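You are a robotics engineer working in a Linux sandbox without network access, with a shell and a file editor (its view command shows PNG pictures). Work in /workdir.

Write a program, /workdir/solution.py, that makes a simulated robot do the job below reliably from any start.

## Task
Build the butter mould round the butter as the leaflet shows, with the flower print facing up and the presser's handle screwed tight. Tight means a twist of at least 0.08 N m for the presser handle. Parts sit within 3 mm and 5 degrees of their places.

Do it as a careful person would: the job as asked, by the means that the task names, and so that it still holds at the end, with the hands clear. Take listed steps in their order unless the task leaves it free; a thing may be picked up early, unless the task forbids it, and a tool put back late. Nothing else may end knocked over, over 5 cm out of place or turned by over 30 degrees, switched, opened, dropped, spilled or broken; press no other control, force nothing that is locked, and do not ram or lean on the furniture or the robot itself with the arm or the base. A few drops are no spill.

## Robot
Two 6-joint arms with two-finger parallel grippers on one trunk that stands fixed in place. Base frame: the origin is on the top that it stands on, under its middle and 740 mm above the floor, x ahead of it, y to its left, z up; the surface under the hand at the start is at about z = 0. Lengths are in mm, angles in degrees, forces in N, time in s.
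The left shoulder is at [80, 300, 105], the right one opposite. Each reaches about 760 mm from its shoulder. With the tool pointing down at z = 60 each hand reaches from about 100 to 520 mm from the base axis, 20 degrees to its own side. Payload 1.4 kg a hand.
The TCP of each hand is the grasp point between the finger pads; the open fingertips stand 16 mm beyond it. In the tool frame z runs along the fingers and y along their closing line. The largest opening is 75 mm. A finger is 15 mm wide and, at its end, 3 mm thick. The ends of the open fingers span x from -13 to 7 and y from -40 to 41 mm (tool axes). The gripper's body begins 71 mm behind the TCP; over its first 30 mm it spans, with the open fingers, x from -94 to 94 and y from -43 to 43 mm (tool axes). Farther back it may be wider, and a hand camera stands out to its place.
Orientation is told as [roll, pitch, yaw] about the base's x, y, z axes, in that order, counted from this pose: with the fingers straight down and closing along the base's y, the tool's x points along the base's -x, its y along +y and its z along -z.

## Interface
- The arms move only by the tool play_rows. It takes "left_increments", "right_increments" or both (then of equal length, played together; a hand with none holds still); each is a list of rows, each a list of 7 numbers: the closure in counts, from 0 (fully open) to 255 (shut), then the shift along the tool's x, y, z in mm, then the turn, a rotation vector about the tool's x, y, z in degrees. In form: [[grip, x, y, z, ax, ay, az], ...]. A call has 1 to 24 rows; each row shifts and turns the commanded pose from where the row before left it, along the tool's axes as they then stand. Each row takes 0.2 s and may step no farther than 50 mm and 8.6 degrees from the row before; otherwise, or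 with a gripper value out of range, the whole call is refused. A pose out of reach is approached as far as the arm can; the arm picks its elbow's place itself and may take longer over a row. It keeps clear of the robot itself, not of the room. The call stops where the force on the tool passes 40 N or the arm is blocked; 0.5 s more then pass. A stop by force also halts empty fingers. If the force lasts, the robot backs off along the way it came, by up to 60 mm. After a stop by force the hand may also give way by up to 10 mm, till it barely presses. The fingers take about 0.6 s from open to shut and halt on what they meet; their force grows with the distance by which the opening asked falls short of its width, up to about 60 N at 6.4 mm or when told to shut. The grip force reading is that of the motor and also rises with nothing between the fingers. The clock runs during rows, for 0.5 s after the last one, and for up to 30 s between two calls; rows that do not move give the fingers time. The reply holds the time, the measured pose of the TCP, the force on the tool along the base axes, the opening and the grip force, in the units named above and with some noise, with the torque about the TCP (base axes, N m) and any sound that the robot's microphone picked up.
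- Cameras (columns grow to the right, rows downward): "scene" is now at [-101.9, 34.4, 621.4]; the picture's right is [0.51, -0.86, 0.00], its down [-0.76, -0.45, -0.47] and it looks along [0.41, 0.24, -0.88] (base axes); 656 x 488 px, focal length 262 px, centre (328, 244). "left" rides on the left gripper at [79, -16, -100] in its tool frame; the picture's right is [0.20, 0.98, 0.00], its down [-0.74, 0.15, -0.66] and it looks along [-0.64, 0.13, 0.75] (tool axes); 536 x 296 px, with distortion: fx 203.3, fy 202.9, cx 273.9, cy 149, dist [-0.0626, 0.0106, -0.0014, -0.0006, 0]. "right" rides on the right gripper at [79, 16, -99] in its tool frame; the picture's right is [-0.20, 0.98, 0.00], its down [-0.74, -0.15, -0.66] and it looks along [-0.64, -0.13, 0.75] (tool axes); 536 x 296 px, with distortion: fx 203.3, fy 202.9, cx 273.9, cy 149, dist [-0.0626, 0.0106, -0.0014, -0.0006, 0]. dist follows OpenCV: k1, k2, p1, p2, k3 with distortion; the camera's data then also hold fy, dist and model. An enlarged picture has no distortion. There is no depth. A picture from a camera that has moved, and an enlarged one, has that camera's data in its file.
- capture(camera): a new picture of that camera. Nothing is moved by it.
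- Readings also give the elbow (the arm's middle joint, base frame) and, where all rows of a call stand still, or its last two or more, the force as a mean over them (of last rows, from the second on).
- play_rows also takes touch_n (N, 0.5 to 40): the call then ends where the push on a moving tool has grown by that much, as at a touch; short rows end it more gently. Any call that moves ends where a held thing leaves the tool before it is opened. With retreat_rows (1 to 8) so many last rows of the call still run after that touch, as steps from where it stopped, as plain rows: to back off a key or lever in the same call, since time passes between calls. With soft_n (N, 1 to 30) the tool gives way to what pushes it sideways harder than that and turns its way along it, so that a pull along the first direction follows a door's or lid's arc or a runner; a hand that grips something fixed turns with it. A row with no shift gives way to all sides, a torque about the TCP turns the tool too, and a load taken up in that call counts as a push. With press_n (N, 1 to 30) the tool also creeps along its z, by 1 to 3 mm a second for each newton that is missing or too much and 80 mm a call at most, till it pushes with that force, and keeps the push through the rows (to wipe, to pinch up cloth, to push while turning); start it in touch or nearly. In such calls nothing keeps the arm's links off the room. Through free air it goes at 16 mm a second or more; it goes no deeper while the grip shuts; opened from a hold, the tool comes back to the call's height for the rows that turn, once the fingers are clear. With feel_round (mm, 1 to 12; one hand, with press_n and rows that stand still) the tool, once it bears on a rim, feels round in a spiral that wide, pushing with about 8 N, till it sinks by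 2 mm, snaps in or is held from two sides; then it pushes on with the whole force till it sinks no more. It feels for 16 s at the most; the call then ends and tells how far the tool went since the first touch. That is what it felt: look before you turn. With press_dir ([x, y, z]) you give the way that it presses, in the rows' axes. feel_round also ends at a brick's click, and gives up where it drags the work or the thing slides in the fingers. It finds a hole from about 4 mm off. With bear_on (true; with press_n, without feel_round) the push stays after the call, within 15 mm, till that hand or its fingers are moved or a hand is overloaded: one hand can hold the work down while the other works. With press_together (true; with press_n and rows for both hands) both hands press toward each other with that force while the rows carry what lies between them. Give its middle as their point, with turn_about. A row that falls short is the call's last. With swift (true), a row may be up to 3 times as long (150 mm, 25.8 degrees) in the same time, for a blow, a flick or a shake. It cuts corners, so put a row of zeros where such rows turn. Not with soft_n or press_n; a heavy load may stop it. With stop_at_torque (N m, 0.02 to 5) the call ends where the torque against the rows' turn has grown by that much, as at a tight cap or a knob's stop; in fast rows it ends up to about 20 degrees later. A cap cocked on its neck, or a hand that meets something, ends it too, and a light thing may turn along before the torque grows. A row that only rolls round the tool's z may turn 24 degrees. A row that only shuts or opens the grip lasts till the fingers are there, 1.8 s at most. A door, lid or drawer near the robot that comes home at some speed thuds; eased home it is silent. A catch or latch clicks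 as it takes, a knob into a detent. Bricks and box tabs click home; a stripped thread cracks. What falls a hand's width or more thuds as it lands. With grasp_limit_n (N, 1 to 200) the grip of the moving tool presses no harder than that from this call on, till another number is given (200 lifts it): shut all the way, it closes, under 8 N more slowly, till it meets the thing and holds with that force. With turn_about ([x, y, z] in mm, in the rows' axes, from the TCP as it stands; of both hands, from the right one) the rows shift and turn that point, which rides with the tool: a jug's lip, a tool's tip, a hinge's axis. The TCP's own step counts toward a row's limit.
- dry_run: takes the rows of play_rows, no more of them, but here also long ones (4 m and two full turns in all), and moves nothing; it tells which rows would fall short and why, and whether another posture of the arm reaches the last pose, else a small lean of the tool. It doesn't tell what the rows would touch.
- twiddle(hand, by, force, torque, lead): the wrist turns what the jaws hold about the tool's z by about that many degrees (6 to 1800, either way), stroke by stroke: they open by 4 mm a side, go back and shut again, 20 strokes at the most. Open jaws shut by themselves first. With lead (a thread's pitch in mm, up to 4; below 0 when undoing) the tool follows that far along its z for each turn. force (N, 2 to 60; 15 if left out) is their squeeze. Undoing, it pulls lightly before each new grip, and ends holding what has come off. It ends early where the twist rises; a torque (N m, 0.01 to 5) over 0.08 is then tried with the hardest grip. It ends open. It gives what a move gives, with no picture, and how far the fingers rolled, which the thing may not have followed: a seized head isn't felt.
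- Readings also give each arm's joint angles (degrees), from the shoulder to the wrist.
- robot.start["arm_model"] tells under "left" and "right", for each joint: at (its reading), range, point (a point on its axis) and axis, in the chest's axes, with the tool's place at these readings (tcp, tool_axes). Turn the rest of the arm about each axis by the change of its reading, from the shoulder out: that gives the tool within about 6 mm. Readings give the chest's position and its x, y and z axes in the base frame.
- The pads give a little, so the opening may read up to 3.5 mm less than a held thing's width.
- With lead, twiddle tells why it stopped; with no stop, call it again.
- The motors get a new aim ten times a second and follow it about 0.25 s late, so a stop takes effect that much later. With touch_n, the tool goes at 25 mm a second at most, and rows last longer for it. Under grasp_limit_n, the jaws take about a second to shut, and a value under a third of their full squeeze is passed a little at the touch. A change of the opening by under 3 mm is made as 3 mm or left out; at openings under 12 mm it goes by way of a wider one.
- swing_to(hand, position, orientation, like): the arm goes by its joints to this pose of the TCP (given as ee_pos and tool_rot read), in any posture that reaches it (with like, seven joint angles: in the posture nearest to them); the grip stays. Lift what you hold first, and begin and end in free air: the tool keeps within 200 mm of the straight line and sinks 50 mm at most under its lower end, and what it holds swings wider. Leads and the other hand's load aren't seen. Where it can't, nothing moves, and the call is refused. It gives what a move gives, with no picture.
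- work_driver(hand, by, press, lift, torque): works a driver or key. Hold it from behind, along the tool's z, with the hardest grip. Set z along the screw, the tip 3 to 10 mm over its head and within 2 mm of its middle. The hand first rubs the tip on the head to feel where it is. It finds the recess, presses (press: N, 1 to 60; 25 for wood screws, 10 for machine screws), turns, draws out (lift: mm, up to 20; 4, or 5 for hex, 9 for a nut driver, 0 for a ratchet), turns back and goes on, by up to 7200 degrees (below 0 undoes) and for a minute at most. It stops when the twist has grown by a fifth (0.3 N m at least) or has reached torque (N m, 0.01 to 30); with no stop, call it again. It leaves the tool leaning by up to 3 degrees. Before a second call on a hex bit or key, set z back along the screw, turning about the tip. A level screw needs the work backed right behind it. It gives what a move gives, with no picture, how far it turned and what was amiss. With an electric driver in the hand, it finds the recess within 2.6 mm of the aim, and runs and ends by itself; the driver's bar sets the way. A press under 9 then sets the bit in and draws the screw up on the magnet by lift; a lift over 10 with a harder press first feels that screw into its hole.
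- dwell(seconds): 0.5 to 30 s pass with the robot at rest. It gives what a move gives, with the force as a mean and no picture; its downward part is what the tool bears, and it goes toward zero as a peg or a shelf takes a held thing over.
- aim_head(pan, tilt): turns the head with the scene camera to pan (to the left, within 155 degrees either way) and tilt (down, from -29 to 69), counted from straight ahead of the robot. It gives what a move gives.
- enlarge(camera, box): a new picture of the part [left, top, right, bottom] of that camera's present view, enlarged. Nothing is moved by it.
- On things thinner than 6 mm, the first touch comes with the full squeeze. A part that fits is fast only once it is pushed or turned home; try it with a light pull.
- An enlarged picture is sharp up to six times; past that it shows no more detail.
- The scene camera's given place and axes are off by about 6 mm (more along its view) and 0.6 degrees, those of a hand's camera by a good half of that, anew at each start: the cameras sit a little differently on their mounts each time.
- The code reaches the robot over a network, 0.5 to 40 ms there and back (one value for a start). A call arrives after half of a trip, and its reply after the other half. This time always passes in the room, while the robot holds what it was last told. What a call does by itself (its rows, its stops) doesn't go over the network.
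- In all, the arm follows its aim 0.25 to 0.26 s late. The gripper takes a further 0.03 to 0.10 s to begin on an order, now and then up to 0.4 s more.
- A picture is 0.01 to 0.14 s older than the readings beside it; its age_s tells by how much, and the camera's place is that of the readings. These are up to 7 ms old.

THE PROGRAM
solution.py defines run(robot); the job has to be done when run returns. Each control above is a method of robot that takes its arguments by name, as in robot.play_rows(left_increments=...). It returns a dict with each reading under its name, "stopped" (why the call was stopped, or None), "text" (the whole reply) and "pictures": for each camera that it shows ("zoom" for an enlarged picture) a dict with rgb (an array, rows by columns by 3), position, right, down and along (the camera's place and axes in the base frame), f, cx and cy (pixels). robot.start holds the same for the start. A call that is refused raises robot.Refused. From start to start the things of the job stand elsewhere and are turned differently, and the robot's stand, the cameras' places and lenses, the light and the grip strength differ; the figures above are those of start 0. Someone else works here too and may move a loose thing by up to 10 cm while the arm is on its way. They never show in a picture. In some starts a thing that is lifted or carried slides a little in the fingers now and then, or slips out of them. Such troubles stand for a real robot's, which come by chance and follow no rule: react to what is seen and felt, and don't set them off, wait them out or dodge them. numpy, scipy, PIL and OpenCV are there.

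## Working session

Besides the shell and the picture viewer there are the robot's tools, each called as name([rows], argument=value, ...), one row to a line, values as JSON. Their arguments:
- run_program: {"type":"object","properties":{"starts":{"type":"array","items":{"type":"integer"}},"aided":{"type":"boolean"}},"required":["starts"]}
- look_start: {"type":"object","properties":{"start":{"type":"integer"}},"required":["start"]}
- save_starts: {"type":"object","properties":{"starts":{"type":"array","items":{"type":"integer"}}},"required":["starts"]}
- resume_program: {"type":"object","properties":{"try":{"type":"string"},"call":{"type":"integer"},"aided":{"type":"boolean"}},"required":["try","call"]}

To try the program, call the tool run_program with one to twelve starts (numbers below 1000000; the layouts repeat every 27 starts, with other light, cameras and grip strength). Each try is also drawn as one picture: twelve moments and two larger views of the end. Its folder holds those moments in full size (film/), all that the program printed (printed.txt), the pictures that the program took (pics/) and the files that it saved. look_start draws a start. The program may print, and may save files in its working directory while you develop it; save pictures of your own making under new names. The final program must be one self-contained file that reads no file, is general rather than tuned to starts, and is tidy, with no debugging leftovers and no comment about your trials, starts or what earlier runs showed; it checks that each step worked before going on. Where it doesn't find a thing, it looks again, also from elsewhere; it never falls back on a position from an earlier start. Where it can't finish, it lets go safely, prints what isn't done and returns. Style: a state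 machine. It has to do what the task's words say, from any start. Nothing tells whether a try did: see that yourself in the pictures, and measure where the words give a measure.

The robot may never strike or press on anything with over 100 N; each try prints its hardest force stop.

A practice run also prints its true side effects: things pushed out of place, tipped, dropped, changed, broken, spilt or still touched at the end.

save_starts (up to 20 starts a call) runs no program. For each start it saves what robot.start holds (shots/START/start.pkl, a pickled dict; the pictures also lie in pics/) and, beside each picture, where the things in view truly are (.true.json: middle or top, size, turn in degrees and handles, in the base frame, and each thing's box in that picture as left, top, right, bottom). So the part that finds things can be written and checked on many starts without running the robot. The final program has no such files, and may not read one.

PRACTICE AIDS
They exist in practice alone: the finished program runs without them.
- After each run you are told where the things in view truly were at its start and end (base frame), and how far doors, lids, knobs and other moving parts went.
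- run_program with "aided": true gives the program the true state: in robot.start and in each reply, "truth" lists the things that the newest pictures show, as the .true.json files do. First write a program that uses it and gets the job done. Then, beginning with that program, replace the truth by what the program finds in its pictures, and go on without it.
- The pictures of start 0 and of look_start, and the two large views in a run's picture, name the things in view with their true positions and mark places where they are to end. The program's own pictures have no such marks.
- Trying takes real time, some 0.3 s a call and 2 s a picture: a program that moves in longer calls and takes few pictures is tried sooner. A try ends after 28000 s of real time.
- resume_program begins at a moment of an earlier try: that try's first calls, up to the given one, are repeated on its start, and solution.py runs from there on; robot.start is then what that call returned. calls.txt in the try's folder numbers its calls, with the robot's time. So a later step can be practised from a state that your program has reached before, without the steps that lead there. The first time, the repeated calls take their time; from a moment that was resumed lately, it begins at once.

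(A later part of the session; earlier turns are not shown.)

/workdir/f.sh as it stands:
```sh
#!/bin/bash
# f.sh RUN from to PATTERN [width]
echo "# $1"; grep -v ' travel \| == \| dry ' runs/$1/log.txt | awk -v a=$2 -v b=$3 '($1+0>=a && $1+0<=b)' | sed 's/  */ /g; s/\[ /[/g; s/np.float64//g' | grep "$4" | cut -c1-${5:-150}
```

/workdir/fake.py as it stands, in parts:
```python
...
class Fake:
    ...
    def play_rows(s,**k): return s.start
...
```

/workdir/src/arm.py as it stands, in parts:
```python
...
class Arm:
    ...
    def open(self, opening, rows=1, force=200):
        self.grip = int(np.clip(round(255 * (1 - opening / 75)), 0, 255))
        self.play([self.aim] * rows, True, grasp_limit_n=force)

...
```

```bash
cd /workdir && ls runs/066_start313/pics | grep -v json | tr '\n' ' ' | cut -c1-3000; cat mont.py
```

```text
000_left.png 000_right.png 000_scene.png 004_left.png 006_left.png 013_right.png 015_right.png 019_scene.png 020_zoom.png 021_zoom.png 022_zoom.png 023_zoom.png 024_zoom.png 025_zoom.png 026_zoom.png 027_zoom.png 028_zoom.png 029_zoom.png 030_zoom.png 031_zoom.png 032_zoom.png 033_zoom.png 038_left.png 042_left.png 044_left.png 045_zoom.png 059_scene.png 060_zoom.png 061_zoom.png 062_zoom.png 063_zoom.png 064_zoom.png 065_zoom.png 066_zoom.png 067_zoom.png 068_zoom.png 069_zoom.png 070_zoom.png 071_zoom.png 077_left.png 080_left.png 081_left.png 082_zoom.png 086_left.png 088_left.png 089_zoom.png 097_left.png 099_left.png 100_zoom.png 101_zoom.png 104_left.png 105_zoom.png 106_zoom.png 110_left.png 111_zoom.png 112_zoom.png 115_left.png 116_zoom.png 117_zoom.png 124_left.png 125_zoom.png 126_zoom.png 128_left.png 129_zoom.png 130_zoom.png 134_left.png 136_left.png 137_zoom.png 151_left.png 153_left.png 154_zoom.png 155_zoom.png 157_left.png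 158_zoom.png 159_zoom.png 163_left.png 164_zoom.png 165_zoom.png 169_left.png 170_zoom.png 171_zoom.png 174_left.png 175_zoom.png 176_zoom.png 180_zoom.png 181_scene.png 182_zoom.png 183_zoom.png 184_zoom.png 185_zoom.png 186_zoom.png 187_zoom.png 188_zoom.png 189_zoom.png 190_zoom.png 191_zoom.png 192_zoom.png 197_left.png 199_left.png 200_zoom.png 209_left.png 211_left.png 212_zoom.png 213_zoom.png 215_left.png 216_zoom.png 217_zoom.png 219_left.png 220_zoom.png 221_zoom.png 225_left.png 226_zoom.png 227_zoom.png 231_left.png 232_zoom.png 233_zoom.png 235_left.png 236_zoom.png 237_zoom.png 241_zoom.png 242_scene.png 243_zoom.png 244_zoom.png 245_zoom.png 246_zoom.png 247_zoom.png 248_zoom.png 249_zoom.png 250_zoom.png 251_zoom.png 252_zoom.png 253_zoom.png 258_left.png 260_left.png 261_zoom.png 276_scene.png 277_zoom.png 278_zoom.png 279_zoom.png 280_zoom.png 281_zoom.png 282_zoom.png 283_zoom.png 284_zoom.png 285_zoom.png 286_zoom.png 287_zoom.png 290_left.png 294_left.png 296_left.png 297_zoom.png 312_scene.png 313_zoom.png 314_zoom.png 315_zoom.png 316_zoom.png 317_zoom.png 318_zoom.png 319_zoom.png 320_zoom.png 321_zoom.png 322_zoom.png 323_zoom.png 327_left.png 329_left.png 330_zoom.png 335_scene.png 336_zoom.png 337_zoom.png 338_zoom.png 339_zoom.png 340_zoom.png 341_zoom.png 342_zoom.png 343_zoom.png 344_zoom.png 345_zoom.png 346_zoom.png 350_left.png 352_left.png 353_zoom.png 
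import sys
from PIL import Image
out,cols=sys.argv[1],int(sys.argv[2]); fs=sys.argv[3:]
ims=[Image.open(f).convert('RGB') for f in fs]
w=max(i.width for i in ims);h=max(i.height for i in ims)
W=Image.new('RGB',(w*cols,h*((len(ims)+cols-1)//cols)))
for k,i in enumerate(ims): W.paste(i,(w*(k%cols),h*(k//cols)))
W.save(out)
```

```bash
cd /workdir && P=runs/066_start313/pics; python3 mont.py tmp/m.png 2 $P/260_left.png $P/261_zoom.png $P/296_left.png $P/297_zoom.png; python3 -c "
from PIL import Image; i=Image.open('/workdir/tmp/m.png'); print(i.size)"; ./f.sh 066_start313 110 340 "TRUTH" 150
```

```text
(1072, 592)
# 066_start313
 127 146 TRUTH butter(406,-118,28 y66 t0)
 128 147 TRUTH butter(402,-114,30 y65 t1)
 129 152 TRUTH butter(244,154,93 y152 t1) butter saucer(407,-100,6 y-126 t0)
 131 154 TRUTH butter(294,127,70 y153 t1)
 135 157 TRUTH butter(296,130,67 y154 t0)
 139 161 TRUTH butter(298,129,66 y153 t0)
 140 162 TRUTH butter(297,129,66 y153 t0)
 144 165 TRUTH butter(297,128,64 y154 t0)
 180 202 TRUTH butter(297,128,64 y153 t0)
 181 203 TRUTH butter(294,129,80 y153 t1)
 182 204 TRUTH butter(298,129,92 y154 t2)
 184 206 TRUTH butter(296,130,71 y154 t2)
 188 209 TRUTH butter(295,129,69 y154 t2)
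 192 212 TRUTH butter(295,127,64 y154 t0)
 196 215 TRUTH butter(297,127,67 y154 t1)
 197 216 TRUTH butter(296,128,66 y154 t2)
 201 218 TRUTH butter(296,128,64 y154 t0)
 237 256 TRUTH butter(296,127,64 y154 t0)
 324 360 TRUTH butter(295,126,64 y153 t0)
 325 361 TRUTH butter(295,125,64 y153 t0)
 330 367 TRUTH butter(297,121,64 y153 t0)
```

View /workdir/tmp/m.png

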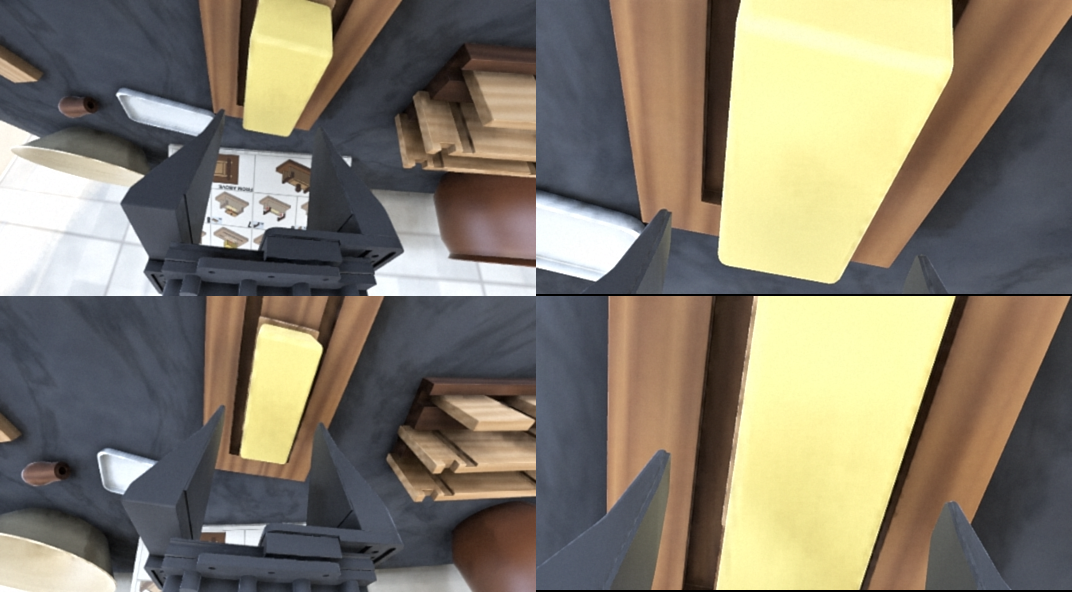

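```bash
cd /workdir; for r in runs/0[3456]*_start*; do [ -f $r/log.txt ] && grep -H -B2 " butter 4[0-9]\.[0-9][0-9] " $r/log.txt | grep STOPPED | sed 's/runs\///; s/\/log.txt-//' | cut -c1-70; done | wc -l;  for r in runs/0[3456]*_start*; do [ -f $r/log.txt ] && grep -H -B2 " butter 4[0-9]\.[0-9][0-9] " $r/log.txt | grep -A2 STOPPED | grep -v TRUTH| sed 's/runs\///; s/\/log.txt.//' | cut -c1-70| tr '\n' ' ' | grep . ; done | head -40
```

```text
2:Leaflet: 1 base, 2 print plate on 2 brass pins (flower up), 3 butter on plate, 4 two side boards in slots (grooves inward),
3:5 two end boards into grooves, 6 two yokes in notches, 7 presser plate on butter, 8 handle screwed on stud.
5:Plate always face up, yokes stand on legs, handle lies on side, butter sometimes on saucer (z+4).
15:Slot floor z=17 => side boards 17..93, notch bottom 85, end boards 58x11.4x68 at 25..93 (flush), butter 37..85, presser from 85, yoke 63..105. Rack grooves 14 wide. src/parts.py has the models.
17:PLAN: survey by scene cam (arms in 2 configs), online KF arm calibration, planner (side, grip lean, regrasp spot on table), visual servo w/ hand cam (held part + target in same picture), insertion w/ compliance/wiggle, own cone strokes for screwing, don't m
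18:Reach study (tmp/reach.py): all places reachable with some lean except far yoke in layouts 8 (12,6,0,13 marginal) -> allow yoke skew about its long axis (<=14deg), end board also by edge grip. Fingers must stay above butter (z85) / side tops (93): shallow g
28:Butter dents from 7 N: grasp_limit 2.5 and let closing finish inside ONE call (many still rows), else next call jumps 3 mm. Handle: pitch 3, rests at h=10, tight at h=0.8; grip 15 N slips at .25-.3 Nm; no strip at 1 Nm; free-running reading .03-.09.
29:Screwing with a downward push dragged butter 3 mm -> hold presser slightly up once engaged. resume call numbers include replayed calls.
32:022 findings: butter crushed by grasp_limit closing (use position control instead); note_slid accepted wild fits at low support; check too strict; side boards knocked out (27, 32).
81
030_start60 446   221 STOPPED play_rows stopped in row 1 (left hand):  030_start60 446   221 butter 45.10 44.20 7.20 
033_start83 149   152 STOPPED play_rows stopped in row 4 (left hand):  033_start83 149   152 butter 45.10 44.70 5.80 
033_start89 160   158 STOPPED play_rows stopped in row 3 (left hand):  033_start89 160   158 butter 45.10 44.30 7.10 
035_start108 115   164 STOPPED play_rows stopped in row 2 (left hand): 035_start108 115   164 butter 45.10 44.50 6.30 
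035_start111 119   197 STOPPED play_rows stopped in row 2 (right hand) 035_start111 119   197 butter 45.10 44.30 7.50 
035_start112 115   189 STOPPED play_rows stopped in row 3 (right hand) 035_start112 115   189 butter 45.10 44.20 7.60 
040_start54 125   158 STOPPED play_rows stopped in row 3 (left hand):  040_start54 125   158 butter 45.10 44.10 7.90 -- 040_start54 188   213 STOPPED play_rows stopped in row 2 (left hand):  040_start54 188   213 butter 45.10 44.40 6.40 
040_start57 136   149 STOPPED play_rows stopped in row 3 (left hand):  040_start57 136   149 butter 45.10 44.60 5.50 
040_start58  85   110 STOPPED play_rows stopped in row 2 (right hand): 040_start58  85   110 butter 45.10 44.50 7.20 
040_start79 112   127 STOPPED play_rows stopped in row 3 (right hand): 040_start79 112   127 butter 45.10 44.30 8.10 
041_start141 166   197 STOPPED play_rows stopped in row 3 (left hand): 041_start141 166   197 butter 45.10 44.50 6.30 
042_start181  94   117 STOPPED play_rows stopped in row 2 (right hand) 042_start181  94   117 butter 45.10 44.40 7.30 
042_start184 100   121 STOPPED play_rows stopped in row 4 (right hand) 042_start184 100   121 butter 45.10 44.60 6.50 -- 
045_start173 186   211 STOPPED play_rows stopped in row 2 (right hand) 045_start173 186   211 butter 45.10 44.50 7.30 
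045_start191 137   149 STOPPED play_rows stopped in row 2 (left hand): 045_start191 137   149 butter 45.10 44.50 7.40 
045_start193  93   114 STOPPED play_rows stopped in row 3 (right hand) 045_start193  93   114 butter 45.10 44.40 6.50 
045_start211  88   110 STOPPED play_rows stopped in row 1 (right hand) 045_start211  88   110 butter 45.10 44.50 6.90 
045_start212 145   151 STOPPED play_rows stopped in row 3 (left hand): 045_start212 145   151 butter 45.10 44.50 6.40 
050_start218 138   174 STOPPED play_rows stopped in row 4 (left hand): 050_start218 138   174 butter 45.10 44.50 7.50 
050_start219 165   177 STOPPED play_rows stopped in row 2 (left hand): 050_start219 165   177 butter 45.10 44.40 7.30 
050_start235  86   114 STOPPED play_rows stopped in row 2 (right hand) 050_start235  86   114 butter 45.10 44.00 7.10 
050_start237 154   165 STOPPED play_rows stopped in row 3 (right hand) 050_start237 154   165 butter 45.10 44.70 5.80 
050_start238  88   116 STOPPED play_rows stopped in row 3 (right hand) 050_start238  88   116 butter 45.10 44.90 6.40 -- -- 050_start238 219   243 STOPPED play_rows stopped in row 3 (left hand): 050_start238 219   243 butter 45.10 44.70 5.70 
052_start244 170   194 STOPPED play_rows stopped in row 3 (right hand) 052_start244 170   194 butter 45.10 44.60 6.40 
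052_start246 148   167 STOPPED play_rows stopped in row 2 (left hand): 052_start246 148   167 butter 45.10 45.00 5.50 
052_start248 144   155 STOPPED play_rows stopped in row 2 (right hand) 052_start248 144   155 butter 45.10 44.40 6.50 
052_start249  88   126 STOPPED play_rows stopped in row 2 (right hand) 052_start249  88   126 butter 45.10 44.40 7.40 -- 
052_start251 137   161 STOPPED play_rows stopped in row 2 (left hand): 052_start251 137   161 butter 45.10 44.50 6.30 
052_start252 137   162 STOPPED play_rows stopped in row 3 (right hand) 052_start252 137   162 butter 45.10 44.40 6.60 
059_start237 132   149 STOPPED play_rows stopped in row 3 (right hand) 059_start237 132   149 butter 45.10 44.70 6.00 -- 059_start237 193   210 STOPPED play_rows stopped in row 3 (left hand): 059_start237 193   210 butter 45.10 44.70 5.70 
059_start253 141   152 STOPPED play_rows stopped in row 1 (right hand) 059_start253 141   152 butter 45.10 44.40 6.60 
059_start254 169   193 STOPPED play_rows stopped in row 2 (right hand) 059_start254 169   193 butter 45.10 44.50 5.70 
059_start255 133   150 STOPPED play_rows stopped in row 2 (left hand): 059_start255 133   150 butter 45.10 44.50 6.90 -- 059_start255 198   214 STOPPED play_rows stopped in row 2 (left hand): 059_start255 198   214 butter 45.10 44.50 6.00 
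059_start257  87    96 STOPPED play_rows stopped in row 3 (right hand) 059_start257  87    96 butter 45.10 44.60 6.50 
062_start255 138   154 STOPPED play_rows stopped in row 2 (left hand): 062_start255 138   154 butter 45.10 44.50 6.50 
062_start262  85   115 STOPPED play_rows stopped in row 1 (right hand) 062_start262  85   115 butter 45.10 44.50 6.20 
062_start263  95   131 STOPPED play_rows stopped in row 3 (right hand) 062_start263  95   131 butter 45.10 44.20 7.70 
062_start265 104   127 STOPPED play_rows stopped in row 3 (right hand) 062_start265 104   127 butter 45.10 44.30 7.40 
062_start282 149   158 STOPPED play_rows stopped in row 3 (left hand): 062_start282 149   158 butter 45.10 44.30 7.60 
063_start274 119   156 STOPPED play_rows stopped in row 1 (right hand) 063_start274 119   156 butter 45.10 44.40 7.10 
```

```bash
cd /workdir && cat > tmp/g1.py <<'E'
def run(robot):
    def go(o, n=1, f=200):
        r = robot.play_rows(left_increments=[[int(round(255*(1-o/75))),0,0,0,0,0,0]]*n, grasp_limit_n=f)
        return r
    out=open('g.txt','w')
    for k in range(80):
        go(68); a=go(50); r=go(45.1,4); b=go(45.1,2)
        s=(r['stopped'] or '').split('row ')[-1][:1]
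        print(k,a['left_opening'],'|',round(r['time_s']-a['time_s'],2),s or '-',r['left_opening'],r['left_finger_force'],'|',b['left_opening'],b['left_finger_force'],(b['stopped'] or '')[:20],file=out,flush=True)
        if b['left_finger_force']<0.6: break
    print('cycles',k)
E
cp tmp/g1.py solution.py
```

```text
(no output)
```

resume_program(try="066_start313", call=125)

```text
start 313: the program ran to its end; ended at 469 s after 320 calls; force stops 0; side effects: bm butter is still touched; picture: runs/067_start313/film.png
truly, at the start (base frame, mm): butter mould base middle [295.0, 129.0, 18.0], turned 154.0 degrees; flower print plate middle [199.0, -36.0, 6.0], turned -69.0 degrees; chilled butter block middle [405.0, -117.0, 28.0], turned 66.0 degrees; grooved side board middle [468.0, 354.0, 46.0], turned -104.0 degrees; end board middle [368.0, 330.0, 42.0], turned -14.0 degrees; clamping yoke middle [173.0, 460.0, 21.0], turned 141.0 degrees; grooved side board middle [424.0, 365.0, 46.0], turned -104.0 degrees; end board middle [390.0, 421.0, 42.0], turned -14.0 degrees; clamping yoke middle [418.0, 595.0, 21.0], turned -99.0 degrees; presser plate middle [225.0, -253.0, 15.0], turned 173.0 degrees; presser handle middle [341.0, -241.0, 17.0], turned -11.0 degrees; milk setting bowl middle [507.0, -406.0, 42.0], turned -103.0 degrees; butter saucer middle [412.0, -108.0, 6.0], turned -129.0 degrees; board rack middle [424.0, 365.0, 11.0], turned -104.0 degrees; leaflet middle [657.0, -20.0, 133.0], turned -102.0 degrees
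truly, at the end (base frame, mm): butter mould base middle [295.0, 129.0, 18.0], turned 154.0 degrees; flower print plate middle [295.0, 128.0, 34.0], turned -26.0 degrees; chilled butter block middle [405.0, -118.0, 28.0], turned 65.0 degrees; grooved side board middle [468.0, 354.0, 46.0], turned -104.0 degrees; end board middle [368.0, 330.0, 42.0], turned -14.0 degrees; clamping yoke middle [173.0, 460.0, 21.0], turned 141.0 degrees; grooved side board middle [424.0, 365.0, 46.0], turned -104.0 degrees; end board middle [390.0, 421.0, 42.0], turned -14.0 degrees; clamping yoke middle [418.0, 595.0, 21.0], turned -99.0 degrees; presser plate middle [225.0, -253.0, 15.0], turned 173.0 degrees; presser handle middle [341.0, -241.0, 17.0], turned -11.0 degrees; butter saucer middle [412.0, -108.0, 6.0], turned -129.0 degrees; leaflet middle [657.0, -20.0, 133.0], turned -102.0 degrees; milk setting bowl middle [507.0, -406.0, 42.0], turned -103.0 degrees
cycles 79
```

```bash
cd /workdir && cat runs/067_start313/g.txt | awk '{printf "%s;", $0} NR%3==0{print ""}' | sed 's/ ;/ ;  /g'
```

```text
0 50.2 | 1.0 2 44.6 6.7 | 44.6 6.6 ;  1 49.6 | 1.6 - 45.4 4.5 | 45.4 4.0 ;  2 50.4 | 1.0 2 44.8 6.5 | 44.6 6.2 ;  
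3 49.6 | 1.6 - 45.4 3.5 | 45.4 3.8 ;  4 50.4 | 1.6 2 44.8 7.3 | 44.8 6.3 ;  5 49.6 | 1.3 - 45.4 3.7 | 45.4 3.7 ;  
6 50.4 | 1.1 2 44.8 7.3 | 44.8 6.2 ;  7 49.6 | 1.5 - 45.4 3.8 | 45.4 3.5 ;  8 50.4 | 1.0 2 44.6 6.8 | 44.6 6.5 ;  
9 49.6 | 1.3 - 45.4 4.0 | 45.4 3.5 ;  10 50.4 | 1.0 3 44.8 5.6 | 44.8 5.7 ;  11 49.8 | 1.5 - 45.6 3.6 | 45.6 3.3 ;  
12 50.4 | 1.0 2 44.6 6.5 | 44.6 6.3 ;  13 49.6 | 1.6 - 45.4 3.6 | 45.2 3.8 ;  14 50.2 | 0.9 3 44.4 6.8 | 44.4 6.8 ;  
15 49.6 | 1.3 - 45.2 4.5 | 45.2 4.5 ;  16 50.2 | 1.1 2 44.6 6.6 | 44.6 6.5 ;  17 49.6 | 1.5 - 45.4 3.6 | 45.2 4.1 ;  
18 50.2 | 1.1 2 44.8 6.0 | 44.8 6.3 ;  19 49.6 | 1.3 - 45.4 3.9 | 45.4 3.8 ;  20 50.4 | 1.1 2 44.6 6.6 | 44.6 6.3 ;  
21 49.6 | 1.5 - 45.4 3.9 | 45.2 3.9 ;  22 50.2 | 0.9 2 44.4 6.9 | 44.4 7.4 ;  23 49.6 | 1.4 - 45.2 4.6 | 45.2 4.4 ;  
24 50.2 | 1.0 2 44.4 6.8 | 44.4 6.9 ;  25 50.4 | 1.5 - 45.2 3.8 | 45.2 4.0 ;  26 50.2 | 1.0 3 44.8 6.3 | 44.8 5.5 ;  
27 49.8 | 1.3 - 45.6 3.5 | 45.6 3.6 ;  28 50.4 | 1.6 - 45.2 4.3 | 45.2 4.1 ;  29 50.2 | 1.0 2 44.4 7.7 | 44.4 7.1 ;  
30 50.4 | 1.0 3 44.8 6.0 | 44.8 5.7 ;  31 49.8 | 1.5 - 45.6 3.5 | 45.6 3.5 ;  32 50.4 | 1.3 - 45.2 3.7 | 45.2 4.2 ;  
33 50.2 | 0.9 3 44.4 7.5 | 44.4 8.1 ;  34 50.4 | 1.0 3 44.8 6.0 | 44.8 5.5 ;  35 49.8 | 1.5 - 45.6 3.6 | 45.6 3.4 ;  
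36 50.4 | 1.1 2 44.8 6.5 | 44.8 6.0 ;  37 49.6 | 1.5 - 45.4 3.6 | 45.4 3.4 ;  38 50.4 | 1.0 2 44.6 6.6 | 44.6 7.0 ;  
39 49.6 | 1.6 - 45.4 4.0 | 45.2 3.9 ;  40 50.2 | 1.2 2 44.8 6.4 | 44.8 6.2 ;  41 49.6 | 1.5 - 45.4 3.9 | 45.4 4.0 ;  
42 50.4 | 1.0 4 44.8 5.7 | 44.8 5.2 ;  43 49.8 | 1.6 - 45.6 4.0 | 45.6 3.1 ;  44 50.4 | 0.9 3 44.8 6.0 | 44.8 5.3 ;  
45 49.8 | 1.5 - 45.6 3.5 | 45.6 3.3 ;  46 50.4 | 1.0 4 44.8 5.7 | 44.8 6.1 ;  47 49.8 | 1.5 - 45.6 3.2 | 45.6 3.7 ;  
48 50.4 | 1.0 2 44.8 6.2 | 44.6 6.2 ;  49 49.6 | 1.5 - 45.4 3.8 | 45.4 3.4 ;  50 50.4 | 1.0 2 44.6 6.9 | 44.6 6.7 ;  
51 49.6 | 1.5 - 45.4 3.5 | 45.2 3.9 ;  52 50.2 | 1.0 2 44.6 7.0 | 44.6 6.7 ;  53 49.6 | 1.5 - 45.2 4.2 | 45.2 4.4 ;  
54 50.2 | 1.0 2 44.6 6.4 | 44.6 6.7 ;  55 49.6 | 1.5 - 45.2 4.0 | 45.2 4.1 ;  56 50.2 | 1.0 4 44.8 5.7 | 44.8 5.8 ;  
57 49.8 | 1.4 - 45.6 3.5 | 45.6 3.6 ;  58 50.4 | 1.0 4 44.4 6.7 | 44.4 6.7 ;  59 50.4 | 1.5 - 45.2 3.8 | 45.2 4.2 ;  
60 50.2 | 1.1 4 44.4 7.4 | 44.4 7.9 ;  61 50.4 | 1.0 2 44.8 6.2 | 44.6 6.1 ;  62 49.6 | 1.5 - 45.4 3.7 | 45.4 3.8 ;  
63 50.4 | 1.0 4 44.8 5.9 | 44.8 5.1 ;  64 49.8 | 1.6 - 45.6 3.7 | 45.6 3.2 ;  65 50.4 | 0.9 4 44.8 5.7 | 44.8 4.7 ;  
66 49.8 | 1.6 - 45.6 3.3 | 45.6 3.1 ;  67 50.4 | 1.5 - 45.2 3.6 | 45.2 4.1 ;  68 50.2 | 1.0 2 44.6 6.7 | 44.6 6.2 ;  
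69 49.6 | 1.3 - 45.2 4.1 | 45.2 3.7 ;  70 50.2 | 1.0 3 44.8 5.3 | 44.8 5.6 ;  71 49.8 | 1.5 - 45.4 3.3 | 45.4 3.6 ;  
72 50.4 | 1.0 4 44.8 5.7 | 44.8 5.9 ;  73 49.8 | 1.6 - 45.6 3.7 | 45.4 3.1 ;  74 50.4 | 0.9 3 44.8 5.2 | 44.8 5.5 ;  
75 49.8 | 1.5 - 45.6 3.6 | 45.6 3.3 ;  76 50.4 | 1.0 4 44.8 6.1 | 44.8 4.8 ;  77 49.8 | 1.5 - 45.6 3.7 | 45.4 3.4 ;  
78 50.4 | 0.9 3 44.8 6.0 | 44.8 5.3 ;  79 49.8 | 1.5 - 45.6 3.4 | 45.4 3.4 ;  
```

```bash
cd /workdir && cat > tmp/g2.py <<'E'
def run(robot):
    def go(o, n=1, f=200):
        c=int(round(255*(1-o/75)))
        r = robot.play_rows(left_increments=[[c,0,0,0,0,0,0]]*n, grasp_limit_n=f)
        r['asked']=75*(1-c/255)
        return r
    out=open('g.txt','w')
    for want in (45.3,45.0,44.7,44.4,44.1,43.8,43.5,43.2):
      for k in range(14):
        go(60+k*0.37); a=go(50); r=go(want+a['left_opening']-a['asked'],4)
        s=(r['stopped'] or '').split('row ')[-1][:1]
        print(want,a['left_opening'],'%.1f'%r['asked'],s or '-',r['left_opening'],r['left_finger_force'],file=out,flush=True)
        if r['left_finger_force']<0.6: return
E
cp tmp/g2.py solution.py
```

```text
(no output)
```

resume_program(try="066_start313", call=235)

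```text
start 313: the program ran to its end; ended at 355 s after 93 calls; force stops 0; side effects: bm butter broken; bm butter is still touched; picture: runs/068_start313/film.png
truly, at the start (base frame, mm): butter mould base middle [295.0, 129.0, 18.0], turned 154.0 degrees; flower print plate middle [199.0, -36.0, 6.0], turned -69.0 degrees; chilled butter block middle [405.0, -117.0, 28.0], turned 66.0 degrees; grooved side board middle [468.0, 354.0, 46.0], turned -104.0 degrees; end board middle [368.0, 330.0, 42.0], turned -14.0 degrees; clamping yoke middle [173.0, 460.0, 21.0], turned 141.0 degrees; grooved side board middle [424.0, 365.0, 46.0], turned -104.0 degrees; end board middle [390.0, 421.0, 42.0], turned -14.0 degrees; clamping yoke middle [418.0, 595.0, 21.0], turned -99.0 degrees; presser plate middle [225.0, -253.0, 15.0], turned 173.0 degrees; presser handle middle [341.0, -241.0, 17.0], turned -11.0 degrees; milk setting bowl middle [507.0, -406.0, 42.0], turned -103.0 degrees; butter saucer middle [412.0, -108.0, 6.0], turned -129.0 degrees; board rack middle [424.0, 365.0, 11.0], turned -104.0 degrees; leaflet middle [657.0, -20.0, 133.0], turned -102.0 degrees
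truly, at the end (base frame, mm): butter mould base middle [295.0, 129.0, 18.0], turned 154.0 degrees; flower print plate middle [295.0, 128.0, 34.0], turned -26.0 degrees; chilled butter block middle [296.0, 126.0, 64.0], turned 154.0 degrees; end board middle [368.0, 330.0, 42.0], turned -14.0 degrees; clamping yoke middle [173.0, 460.0, 21.0], turned 141.0 degrees; grooved side board middle [424.0, 365.0, 46.0], turned -104.0 degrees; presser plate middle [225.0, -253.0, 15.0], turned 173.0 degrees; presser handle middle [341.0, -241.0, 17.0], turned -11.0 degrees; butter saucer middle [407.0, -100.0, 6.0], turned -126.0 degrees; board rack middle [424.0, 365.0, 11.0], turned -104.0 degrees; leaflet middle [657.0, -20.0, 133.0], turned -102.0 degrees
```

```bash
cd /workdir && cat runs/068_start313/g.txt | awk '{printf "%s;  ", $0} NR%5==0{print ""}'
```

```text
45.3 50.2 45.6 - 45.8 3.3;  45.3 49.8 45.0 - 45.6 3.9;  45.3 49.6 45.0 - 45.6 4.3;  45.3 50.4 45.6 - 46.0 2.9;  45.3 50.0 45.3 - 45.6 3.9;  
45.3 49.6 45.0 - 45.6 3.7;  45.3 49.6 45.0 - 45.4 4.5;  45.3 50.4 45.6 - 46.0 2.6;  45.3 50.0 45.3 - 45.6 3.5;  45.3 49.6 45.0 - 45.6 4.5;  
45.3 49.6 45.0 - 45.6 4.8;  45.3 50.4 45.6 - 46.0 3.1;  45.3 50.0 45.3 - 45.8 4.1;  45.3 49.8 45.0 - 45.6 4.7;  45.0 49.6 44.7 - 45.6 4.4;  
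45.0 49.6 44.7 - 45.6 4.7;  45.0 50.4 45.3 4 44.8 7.4;  45.0 49.8 44.7 - 45.6 4.7;  45.0 49.6 44.7 - 45.6 4.4;  45.0 49.6 44.7 - 45.6 4.8;  
45.0 49.6 44.7 - 45.6 5.4;  45.0 50.4 45.3 3 44.8 7.3;  45.0 49.8 44.7 - 45.6 4.0;  45.0 49.6 44.7 - 45.6 4.5;  45.0 49.6 44.7 - 45.6 4.9;  
45.0 49.6 44.7 - 45.6 5.2;  45.0 50.4 45.3 3 44.2 10.8;  45.0 50.2 45.3 - 45.8 3.4;  44.7 49.8 44.4 - 45.2 6.7;  44.7 50.0 44.7 - 45.2 5.5;  
44.7 50.2 45.0 4 44.8 0.0;  
```

```bash
cd /workdir && grep -n "butter" src/plan.py | head; cat > tmp/g3.py <<'E'
def run(robot):
    def go(o, n=1, f=200):
        c=int(round(255*(1-o/75)))
        r = robot.play_rows(left_increments=[[c,0,0,0,0,0,0]]*n, grasp_limit_n=f)
        r['asked']=75*(1-c/255)
        return r
    out=open('g.txt','w')
    for k in range(10):
      for start in (48.2,48.8,49.4,50,50.6,51.2,52,53,54,56,58,61,64):
        go(68+k*0.6); a=go(start); r=go(45.1,4)
        s=(r['stopped'] or '').split('row ')[-1][:1]
        print(start,a['left_opening'],s or '-',r['left_opening'],r['left_finger_force'],file=out,flush=True)
E
cp tmp/g3.py solution.py
```

```text
9:GATES = {"plate": [7], "butter": [-1.5], "side": [8], "end": [68], "yoke": [30, 8], "presser": [8], "handle": [14]}
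12:SKEW_OUT = {"yoke": (36, [0], [25]), "butter": (24, [0, 30], [10, 20]), "plate": (6, [0, 10], [4, 12]),
50:    "butter": pinch(TOP["butter"], 47, 32),
72:    for R in Rotation.create_group("O").as_matrix().round() if kind not in ("butter", "handle") else []:
```

resume_program(try="066_start313", call=125)

```text
start 313: the program ran to its end; ended at 552 s after 390 calls; force stops 0; side effects: bm butter is still touched; picture: runs/069_start313/film.png
truly, at the start (base frame, mm): butter mould base middle [295.0, 129.0, 18.0], turned 154.0 degrees; flower print plate middle [199.0, -36.0, 6.0], turned -69.0 degrees; chilled butter block middle [405.0, -117.0, 28.0], turned 66.0 degrees; grooved side board middle [468.0, 354.0, 46.0], turned -104.0 degrees; end board middle [368.0, 330.0, 42.0], turned -14.0 degrees; clamping yoke middle [173.0, 460.0, 21.0], turned 141.0 degrees; grooved side board middle [424.0, 365.0, 46.0], turned -104.0 degrees; end board middle [390.0, 421.0, 42.0], turned -14.0 degrees; clamping yoke middle [418.0, 595.0, 21.0], turned -99.0 degrees; presser plate middle [225.0, -253.0, 15.0], turned 173.0 degrees; presser handle middle [341.0, -241.0, 17.0], turned -11.0 degrees; milk setting bowl middle [507.0, -406.0, 42.0], turned -103.0 degrees; butter saucer middle [412.0, -108.0, 6.0], turned -129.0 degrees; board rack middle [424.0, 365.0, 11.0], turned -104.0 degrees; leaflet middle [657.0, -20.0, 133.0], turned -102.0 degrees
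truly, at the end (base frame, mm): butter mould base middle [295.0, 129.0, 18.0], turned 154.0 degrees; flower print plate middle [295.0, 128.0, 34.0], turned -26.0 degrees; chilled butter block middle [405.0, -119.0, 28.0], turned 65.0 degrees; grooved side board middle [468.0, 354.0, 46.0], turned -104.0 degrees; end board middle [368.0, 330.0, 42.0], turned -14.0 degrees; clamping yoke middle [173.0, 460.0, 21.0], turned 141.0 degrees; grooved side board middle [424.0, 365.0, 46.0], turned -104.0 degrees; end board middle [390.0, 421.0, 42.0], turned -14.0 degrees; clamping yoke middle [418.0, 595.0, 21.0], turned -99.0 degrees; presser plate middle [225.0, -253.0, 15.0], turned 173.0 degrees; presser handle middle [341.0, -241.0, 17.0], turned -11.0 degrees; butter saucer middle [412.0, -108.0, 6.0], turned -129.0 degrees; leaflet middle [657.0, -20.0, 133.0], turned -102.0 degrees; milk setting bowl middle [507.0, -406.0, 42.0], turned -103.0 degrees
```

```bash
cd /workdir && awk '{a[$1]=a[$1] " | " $2 " " $3 " " $4 " " $5} END{for(k in a) print k, a[k]}' runs/069_start313/g.txt | sort -n
```

```text
48.2  | 48.2 4 45.0 5.8 | 48.6 - 45.4 4.1 | 47.8 - 45.6 3.7 | 47.8 - 45.6 3.4 | 48.4 - 45.2 4.1 | 48.4 - 45.2 3.7 | 48.4 - 45.2 4.2 | 48.8 - 45.4 3.4 | 47.6 - 45.4 3.4 | 48.4 - 45.2 3.7
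48.8  | 49.0 - 45.6 3.1 | 48.4 4 45.0 5.6 | 48.4 - 45.4 4.5 | 48.4 4 44.6 6.8 | 48.2 4 44.6 7.1 | 49.2 2 44.6 6.7 | 49.2 2 44.6 6.8 | 48.4 4 44.8 5.8 | 48.4 4 44.4 6.8 | 49.2 2 44.4 7.2
49.4  | 49.6 - 45.4 4.1 | 49.0 - 45.6 3.2 | 49.2 3 44.8 5.7 | 49.6 - 45.4 3.9 | 49.6 - 45.2 4.1 | 49.6 - 45.4 3.5 | 49.6 - 45.2 3.2 | 49.8 - 45.6 3.1 | 49.6 - 45.2 3.5 | 49.6 4 44.8 5.8
50  | 50.4 4 45.0 6.2 | 49.6 - 45.4 3.6 | 49.8 - 45.6 3.1 | 50.4 3 44.8 5.4 | 50.2 3 44.8 6.1 | 50.4 4 44.8 5.8 | 50.2 2 44.6 5.9 | 50.4 - 45.2 3.7 | 50.2 3 44.8 5.6 | 49.8 - 45.6 3.2
50.6  | 51.0 - 45.6 3.4 | 50.4 3 44.8 5.9 | 50.6 - 45.4 3.5 | 50.8 - 45.6 3.4 | 50.8 - 45.6 3.5 | 50.8 - 45.6 3.9 | 50.6 - 45.4 3.5 | 50.2 3 44.8 5.9 | 50.8 - 45.6 3.6 | 50.4 3 44.8 5.6
51.2  | 51.6 - 45.4 3.9 | 50.8 - 45.6 2.9 | 51.4 3 44.8 6.0 | 51.6 - 45.2 4.4 | 51.6 - 45.2 4.2 | 51.6 - 45.2 3.7 | 51.4 3 44.4 7.2 | 50.8 - 45.4 3.6 | 51.6 3 44.8 5.7 | 50.8 - 45.6 3.2
52  | 52.4 1 44.6 6.6 | 51.6 - 45.4 4.2 | 52.0 - 45.6 3.3 | 52.2 2 44.6 6.9 | 52.2 4 44.6 7.5 | 52.2 2 44.8 7.0 | 52.4 - 45.2 3.9 | 52.4 3 44.8 5.4 | 51.8 - 45.6 3.4 | 52.4 2 44.4 6.8
53  | 52.6 - 45.4 4.2 | 53.4 3 45.0 5.8 | 52.6 - 45.4 4.1 | 52.6 - 45.4 3.9 | 52.6 - 45.2 3.9 | 52.8 - 45.4 3.5 | 53.2 3 44.4 7.2 | 52.8 - 45.6 3.3 | 52.4 2 44.6 6.7 | 52.4 3 44.8 5.6
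54  | 54.4 4 44.8 6.7 | 54.0 - 45.6 3.8 | 54.4 2 44.8 6.9 | 54.4 3 44.8 5.8 | 54.2 3 44.6 7.2 | 54.4 3 44.8 5.2 | 54.4 1 44.4 6.8 | 54.4 2 44.8 6.3 | 54.6 - 45.2 3.9 | 53.8 - 45.6 3.5
56  | 56.0 - 45.6 3.5 | 55.6 - 45.4 4.2 | 55.6 - 45.4 3.7 | 56.0 - 45.6 3.5 | 55.6 - 45.4 4.2 | 56.0 - 45.6 3.3 | 55.6 - 45.2 3.5 | 55.6 - 45.4 3.2 | 56.2 2 44.8 5.3 | 55.6 2 44.8 5.9
58  | 57.6 - 45.2 3.9 | 58.4 2 44.8 6.4 | 58.4 2 44.6 6.8 | 57.6 - 45.4 3.9 | 58.4 2 44.6 6.6 | 57.6 - 45.2 3.5 | 58.2 2 44.6 6.6 | 58.4 2 44.6 6.8 | 57.8 - 45.6 3.6 | 57.6 - 45.4 3.7
61  | 61.2 2 44.8 5.3 | 60.8 - 45.6 3.6 | 60.6 - 45.4 3.9 | 61.4 2 44.8 5.4 | 60.6 - 45.4 3.7 | 61.2 2 44.8 5.2 | 60.6 - 45.2 4.1 | 60.6 - 45.2 4.1 | 60.4 2 44.8 5.7 | 61.4 2 44.8 5.9
64  | 64.0 - 45.6 3.9 | 64.4 2 44.8 6.1 | 64.4 2 44.8 6.4 | 64.0 - 45.6 3.6 | 64.4 3 44.4 7.0 | 64.0 - 45.6 3.0 | 64.2 2 44.8 6.1 | 64.2 2 44.8 6.2 | 64.0 - 45.6 3.1 | 63.8 - 45.6 3.2
```

```bash
cd /workdir && sed -n 1,110p src/plan.py; cat > tmp/g4.py <<'E'
def run(robot):
    def go(o, n=1, f=200):
        c=int(round(255*(1-o/75)))
        r = robot.play_rows(left_increments=[[c,0,0,0,0,0,0]]*n, grasp_limit_n=f)
        r['asked']=75*(1-c/255)
        return r
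    out=open('g.txt','w')
    for lim,want in ((3,45.1),(5,45.1),(7,45.1),(5,44.5),(12,45.1)):
      for k in range(20):
        go(60+k*0.37); a=go(50); r=go(want,4,lim); b=go(want,2,lim)
        s=(r['stopped'] or '').split('row ')[-1][:1]
        print(f'{lim}/{want}',a['left_opening'],s or '-',r['left_opening'],r['left_finger_force'],b['left_opening'],b['left_finger_force'],file=out,flush=True)
        if b['left_finger_force']<0.6 and b['left_opening']<46: return
E
cp tmp/g4.py solution.py
```

```text
# ---------------------------------------------------------------- planning grips and paths

Grip = namedtuple("Grip", "T width slack depth drop cost")
Node = namedtuple("Node", "goal T entry skew")
Leg = namedtuple("Leg", "name side grip spin goal place cost")
# The heights over its place at which a part has to find its way into, or on to, something.
GATES = {"plate": [7], "butter": [-1.5], "side": [8], "end": [68], "yoke": [30, 8], "presser": [8], "handle": [14]}
# The height of the line about which a part may be tipped on its way in, and by how many degrees at each height.
SKEW_IN = {"yoke": (22, [0, 8, 20], [6, 12, 22]), "end": (0, [30, 55, 68], [0, 3, 7])}
SKEW_OUT = {"yoke": (36, [0], [25]), "butter": (24, [0, 30], [10, 20]), "plate": (6, [0, 10], [4, 12]),
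            "presser": (8, [0, 10], [4, 12]), "side": (70, [0], [5]), "end": (62, [0], [5])}
CLEAR = 8.0


def hand_balls(side, opening):
    """Balls (x, y, z, radius) that fill the hand, in the tool's axes; the first are the points of the fingers' ends."""
    half, eye = opening / 2, -17 if side == "left" else 17
    tips = [(x, s * (half + y), z, 0) for z, back, front, inner, outer in np.linspace(FINGER[0], FINGER[1], TIPS // 8)
            for x in (back, front) for y in (inner, outer) for s in (-1, 1)]
    bones = [(x, s * (half + y), z, r) for z, back, y, r in ((-25, -33, 7.5, 9), (-45, -52, 13, 14))
             for x in np.linspace(back, -2, 4) for s in (-1, 1)]
    body = [(x, y, -71, 21) for x in (-78, -44, -10) for y in (-max(half + 12, 28), 0, max(half + 12, 28))]
    rest = [(-44, 0, z, 38) for z in (-110, -150, -190)] + [(85, eye, -112, 25), (55, eye, -112, 18), (20, 0, -112, 18)]
    return np.array(tips + bones + body + rest, float)


TIPS = 64
HAND = len(hand_balls("left", 0))
UNDERSIDE = np.array([(-78, 0, -71, 21), (-44, 0, -110, 38), (87, 0, -107, 25), (-33, 0, -25, 9)], float)
ARM_BALLS = [np.array(b, float) for b in ([(0, 0, 264, 55), (0, 0, 190, 45)], [(-20, 0, z, 50) for z in (50, 120, 190, 252)],
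                                          [(0, 0, 35, 42), (-30, 0, 74, 40), (-65, 0, 74, 40)])]


def pinch(top, width, depth, drop=0.0, xs=(0,), yaws=(0,), cost=0.0):
    """Grips at many leans about the closing line, with the fingertips this deep below a top face; they let go at the height drop."""
    grips = []
    for lean in range(-45, 66, 5):
        a = np.radians(lean)
        low = max(z * np.cos(a) + u * np.sin(a) for u, z in ((6.5, 6), (-6, 6), (-25, -20)))
        grips += [Grip(top @ shift(x, 0, low - depth) @ turn("z", yaw) @ turn("y", 180 - lean) @ shift(z=-10),
                       width, min(18, 75 - width), depth, drop, cost + (lean / 45) ** 2) for x in xs for yaw in yaws]
    return grips


TOP = {kind: shift(z=bulk[2]) for kind, bulk in BULK.items()}
GRIPS = {
    "plate": pinch(TOP["plate"], 50, 9.5) + pinch(TOP["plate"], 50, 9.5, xs=(-42, -21, 21, 42), cost=1.0),
    "butter": pinch(TOP["butter"], 47, 32),
    "side": pinch(TOP["side"], 12, 20, 1, (-75, 0, 75), (0, 180)) + pinch(TOP["side"], 12, 24, 1, (-88, 88), (0, 180), 1.5)
    + pinch(TOP["side"], 12, 9, 5, yaws=(0, 180), cost=9.0),
    "end": pinch(TOP["end"], 11.4, 6.5, 3) + pinch(TOP["end"], 11.4, 6.5, 3, (-13, 13), cost=1.0)
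    + pinch(TOP["end"], 11.4, 10, 9.5, cost=6.0) + pinch(TOP["end"], 58, 11, 14.5, yaws=(90,), cost=10.0),
    "yoke": pinch(TOP["yoke"], 14, 12, 1) + pinch(TOP["yoke"], 14, 12, 3, (-40, 40), cost=1.0),
    "presser": pinch(TOP["presser"], 50, 7.5, 5) + pinch(TOP["presser"], 50, 7.5, 5, (-42, -21, 21, 42), cost=2.0),
    "handle": [Grip(shift(z=35) @ turn("y", 180 - lean) @ shift(z=-6), 36, 18, 26, 0, (lean / 120) ** 2) for lean in range(-130, 131, 5)],
}


def fits(kind, grip):
    """Whether the open hand keeps clear of the part itself."""
    balls, planes = hand_balls("left", grip.width + 6), SHAPES[kind].planes
    return ((planes[..., :3] @ apply(grip.T, balls[:, :3]).T - planes[..., 3:]).max(1) > 0.7 * balls[:, 3] + 1).all()


def righting_grips(kind):
    """Grips from all sides, to stand a fallen part up; a side board that lies flat is too wide for all but those on a corner tooth."""
    x, y, z, _ = BULK[kind]
    middle, half = (shift(z=32), [51, 7, 10]) if kind == "yoke" else (centre(kind), [x, y, z / 2])
    grips = []
    for R in Rotation.create_group("O").as_matrix().round() if kind not in ("butter", "handle") else []:
        along, across, up = np.abs(R.T @ half)
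        if across < 31:
            xs = np.unique(np.clip([12 - along, 24 - along, 0, along - 24, along - 12], -max(along - 12, 0), max(along - 12, 0)))
            grips += pinch(middle @ pose(R) @ shift(z=up), 2 * across, min(2 * up - 2.2, 16), np.inf, xs, cost=1.0)[::2]
        if kind == "side" and R[0, 1] and R[1, 2]:
            for end in (-95.25, 95.25):
                for grip in pinch(shift(end, 0, 72) @ pose(R) @ shift(z=6), 9.5, 10, np.inf, cost=3.0):
                    outward = (grip._replace(T=shift(z=d) @ grip.T, slack=10) for d in np.arange(3, 7.6, 0.5))
                    grips += itertools.islice((g for g in outward if fits(kind, g)), 1)
    return [grip for grip in grips if fits(kind, grip)]


def cramped_grips(kind):
    """Grips with the fingers barely open, for a part that stands close to something; they leave room to tilt round the handle."""
    return [grip._replace(T=grip.T @ shift(z=-4 * (kind == "handle")), slack=7, cost=grip.cost + 4) for grip in GRIPS[kind]]


def way_in(kind, part, hold):
    """The direction from which the fingers slide on to a part, and how far they go past its outline."""
    tool = part @ hold
    tilt = tool[..., 2, 1:2]
    way = UP - tilt * tool[..., :3, 1] - 0.15 * np.abs(tilt) * tool[..., :3, 2]
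    way = (way / np.linalg.norm(way, axis=-1, keepdims=True))[..., None]
    tips = apply(tool, [(6.5, 0, 16), (-6, 0, 16), (-25, 0, -10)])
    return way[..., 0], (apply(part, corners(kind)[::1 + 12 * (kind == "handle")]) @ way).max((-2, -1)) - (tips @ way).min((-2, -1))


def skin(kind):
    """Balls that cover a carried thing."""
    x, y, z, r = BULK[kind]
    points = grid(np.linspace(-x, x, int(x / 8) + 1), np.linspace(-y, y, int(y / 12) + 1 + (y > 0)), [r, z / 2, z - r])
    return np.c_[points, np.full(len(points), r)]


class Solids:
    """Boxes with rounded outlines, each given as a pose and a bulk."""

    def __init__(self, solids):
```

resume_program(try="066_start313", call=235)

```text
start 313: the program ran to its end; ended at 270 s after 16 calls; force stops 0; side effects: bm butter broken; picture: runs/070_start313/film.png
truly, at the start (base frame, mm): butter mould base middle [295.0, 129.0, 18.0], turned 154.0 degrees; flower print plate middle [199.0, -36.0, 6.0], turned -69.0 degrees; chilled butter block middle [405.0, -117.0, 28.0], turned 66.0 degrees; grooved side board middle [468.0, 354.0, 46.0], turned -104.0 degrees; end board middle [368.0, 330.0, 42.0], turned -14.0 degrees; clamping yoke middle [173.0, 460.0, 21.0], turned 141.0 degrees; grooved side board middle [424.0, 365.0, 46.0], turned -104.0 degrees; end board middle [390.0, 421.0, 42.0], turned -14.0 degrees; clamping yoke middle [418.0, 595.0, 21.0], turned -99.0 degrees; presser plate middle [225.0, -253.0, 15.0], turned 173.0 degrees; presser handle middle [341.0, -241.0, 17.0], turned -11.0 degrees; milk setting bowl middle [507.0, -406.0, 42.0], turned -103.0 degrees; butter saucer middle [412.0, -108.0, 6.0], turned -129.0 degrees; board rack middle [424.0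, 365.0, 11.0], turned -104.0 degrees; leaflet middle [657.0, -20.0, 133.0], turned -102.0 degrees
truly, at the end (base frame, mm): butter mould base middle [295.0, 129.0, 18.0], turned 154.0 degrees; flower print plate middle [295.0, 128.0, 34.0], turned -26.0 degrees; chilled butter block middle [296.0, 126.0, 64.0], turned 154.0 degrees; grooved side board middle [468.0, 354.0, 46.0], turned -104.0 degrees; end board middle [368.0, 330.0, 42.0], turned -14.0 degrees; clamping yoke middle [173.0, 460.0, 21.0], turned 141.0 degrees; grooved side board middle [424.0, 365.0, 46.0], turned -104.0 degrees; presser plate middle [225.0, -253.0, 15.0], turned 173.0 degrees; presser handle middle [341.0, -241.0, 17.0], turned -11.0 degrees; butter saucer middle [407.0, -100.0, 6.0], turned -126.0 degrees; board rack middle [424.0, 365.0, 11.0], turned -104.0 degrees; leaflet middle [657.0, -20.0, 133.0], turned -102.0 degrees
```

```bash
cd /workdir && awk '{a[$1]=a[$1] " | " $2 " " $3 " " $4 " " $5 " " $6 " " $7} END{for(k in a) print k, a[k]}' runs/070_start313/g.txt | sort -n
```

```text
3/45.1  | 50.2 - 45.4 4.9 45.4 4.1 | 50.4 - 45.4 4.2 45.4 4.9 | 50.4 - 45.4 4.4 45.4 4.5 | 50.4 4 44.0 4.5 45.2 0.1
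```

```bash
cd /workdir && cat > tmp/g5.py <<'E'
import time
def run(robot):
    def go(o, n=1, f=200):
        c=int(round(255*(1-o/75)))
        r = robot.play_rows(left_increments=[[c,0,0,0,0,0,0]]*n, grasp_limit_n=f)
        r['asked']=75*(1-c/255)
        return r
    out=open('g.txt','w')
    for lim,want in ((200,45.1),):
      for k in range(70):
        go(60+k%20*0.37); a=go(50); r=go(want,1,lim); time.sleep(1); b=robot.dwell(seconds=0.5)
        s=(r['stopped'] or '').split('row ')[-1][:1]
        print(f'{lim}/{want}',a['left_opening'],round(r['time_s']-a['time_s'],1),s or '-',r['left_opening'],r['left_finger_force'],b['left_opening'],b['left_finger_force'],file=out,flush=True)
        if b['left_finger_force']<0.6 and b['left_opening']<46: return
E
cp tmp/g5.py solution.py
```

```text
(no output)
```

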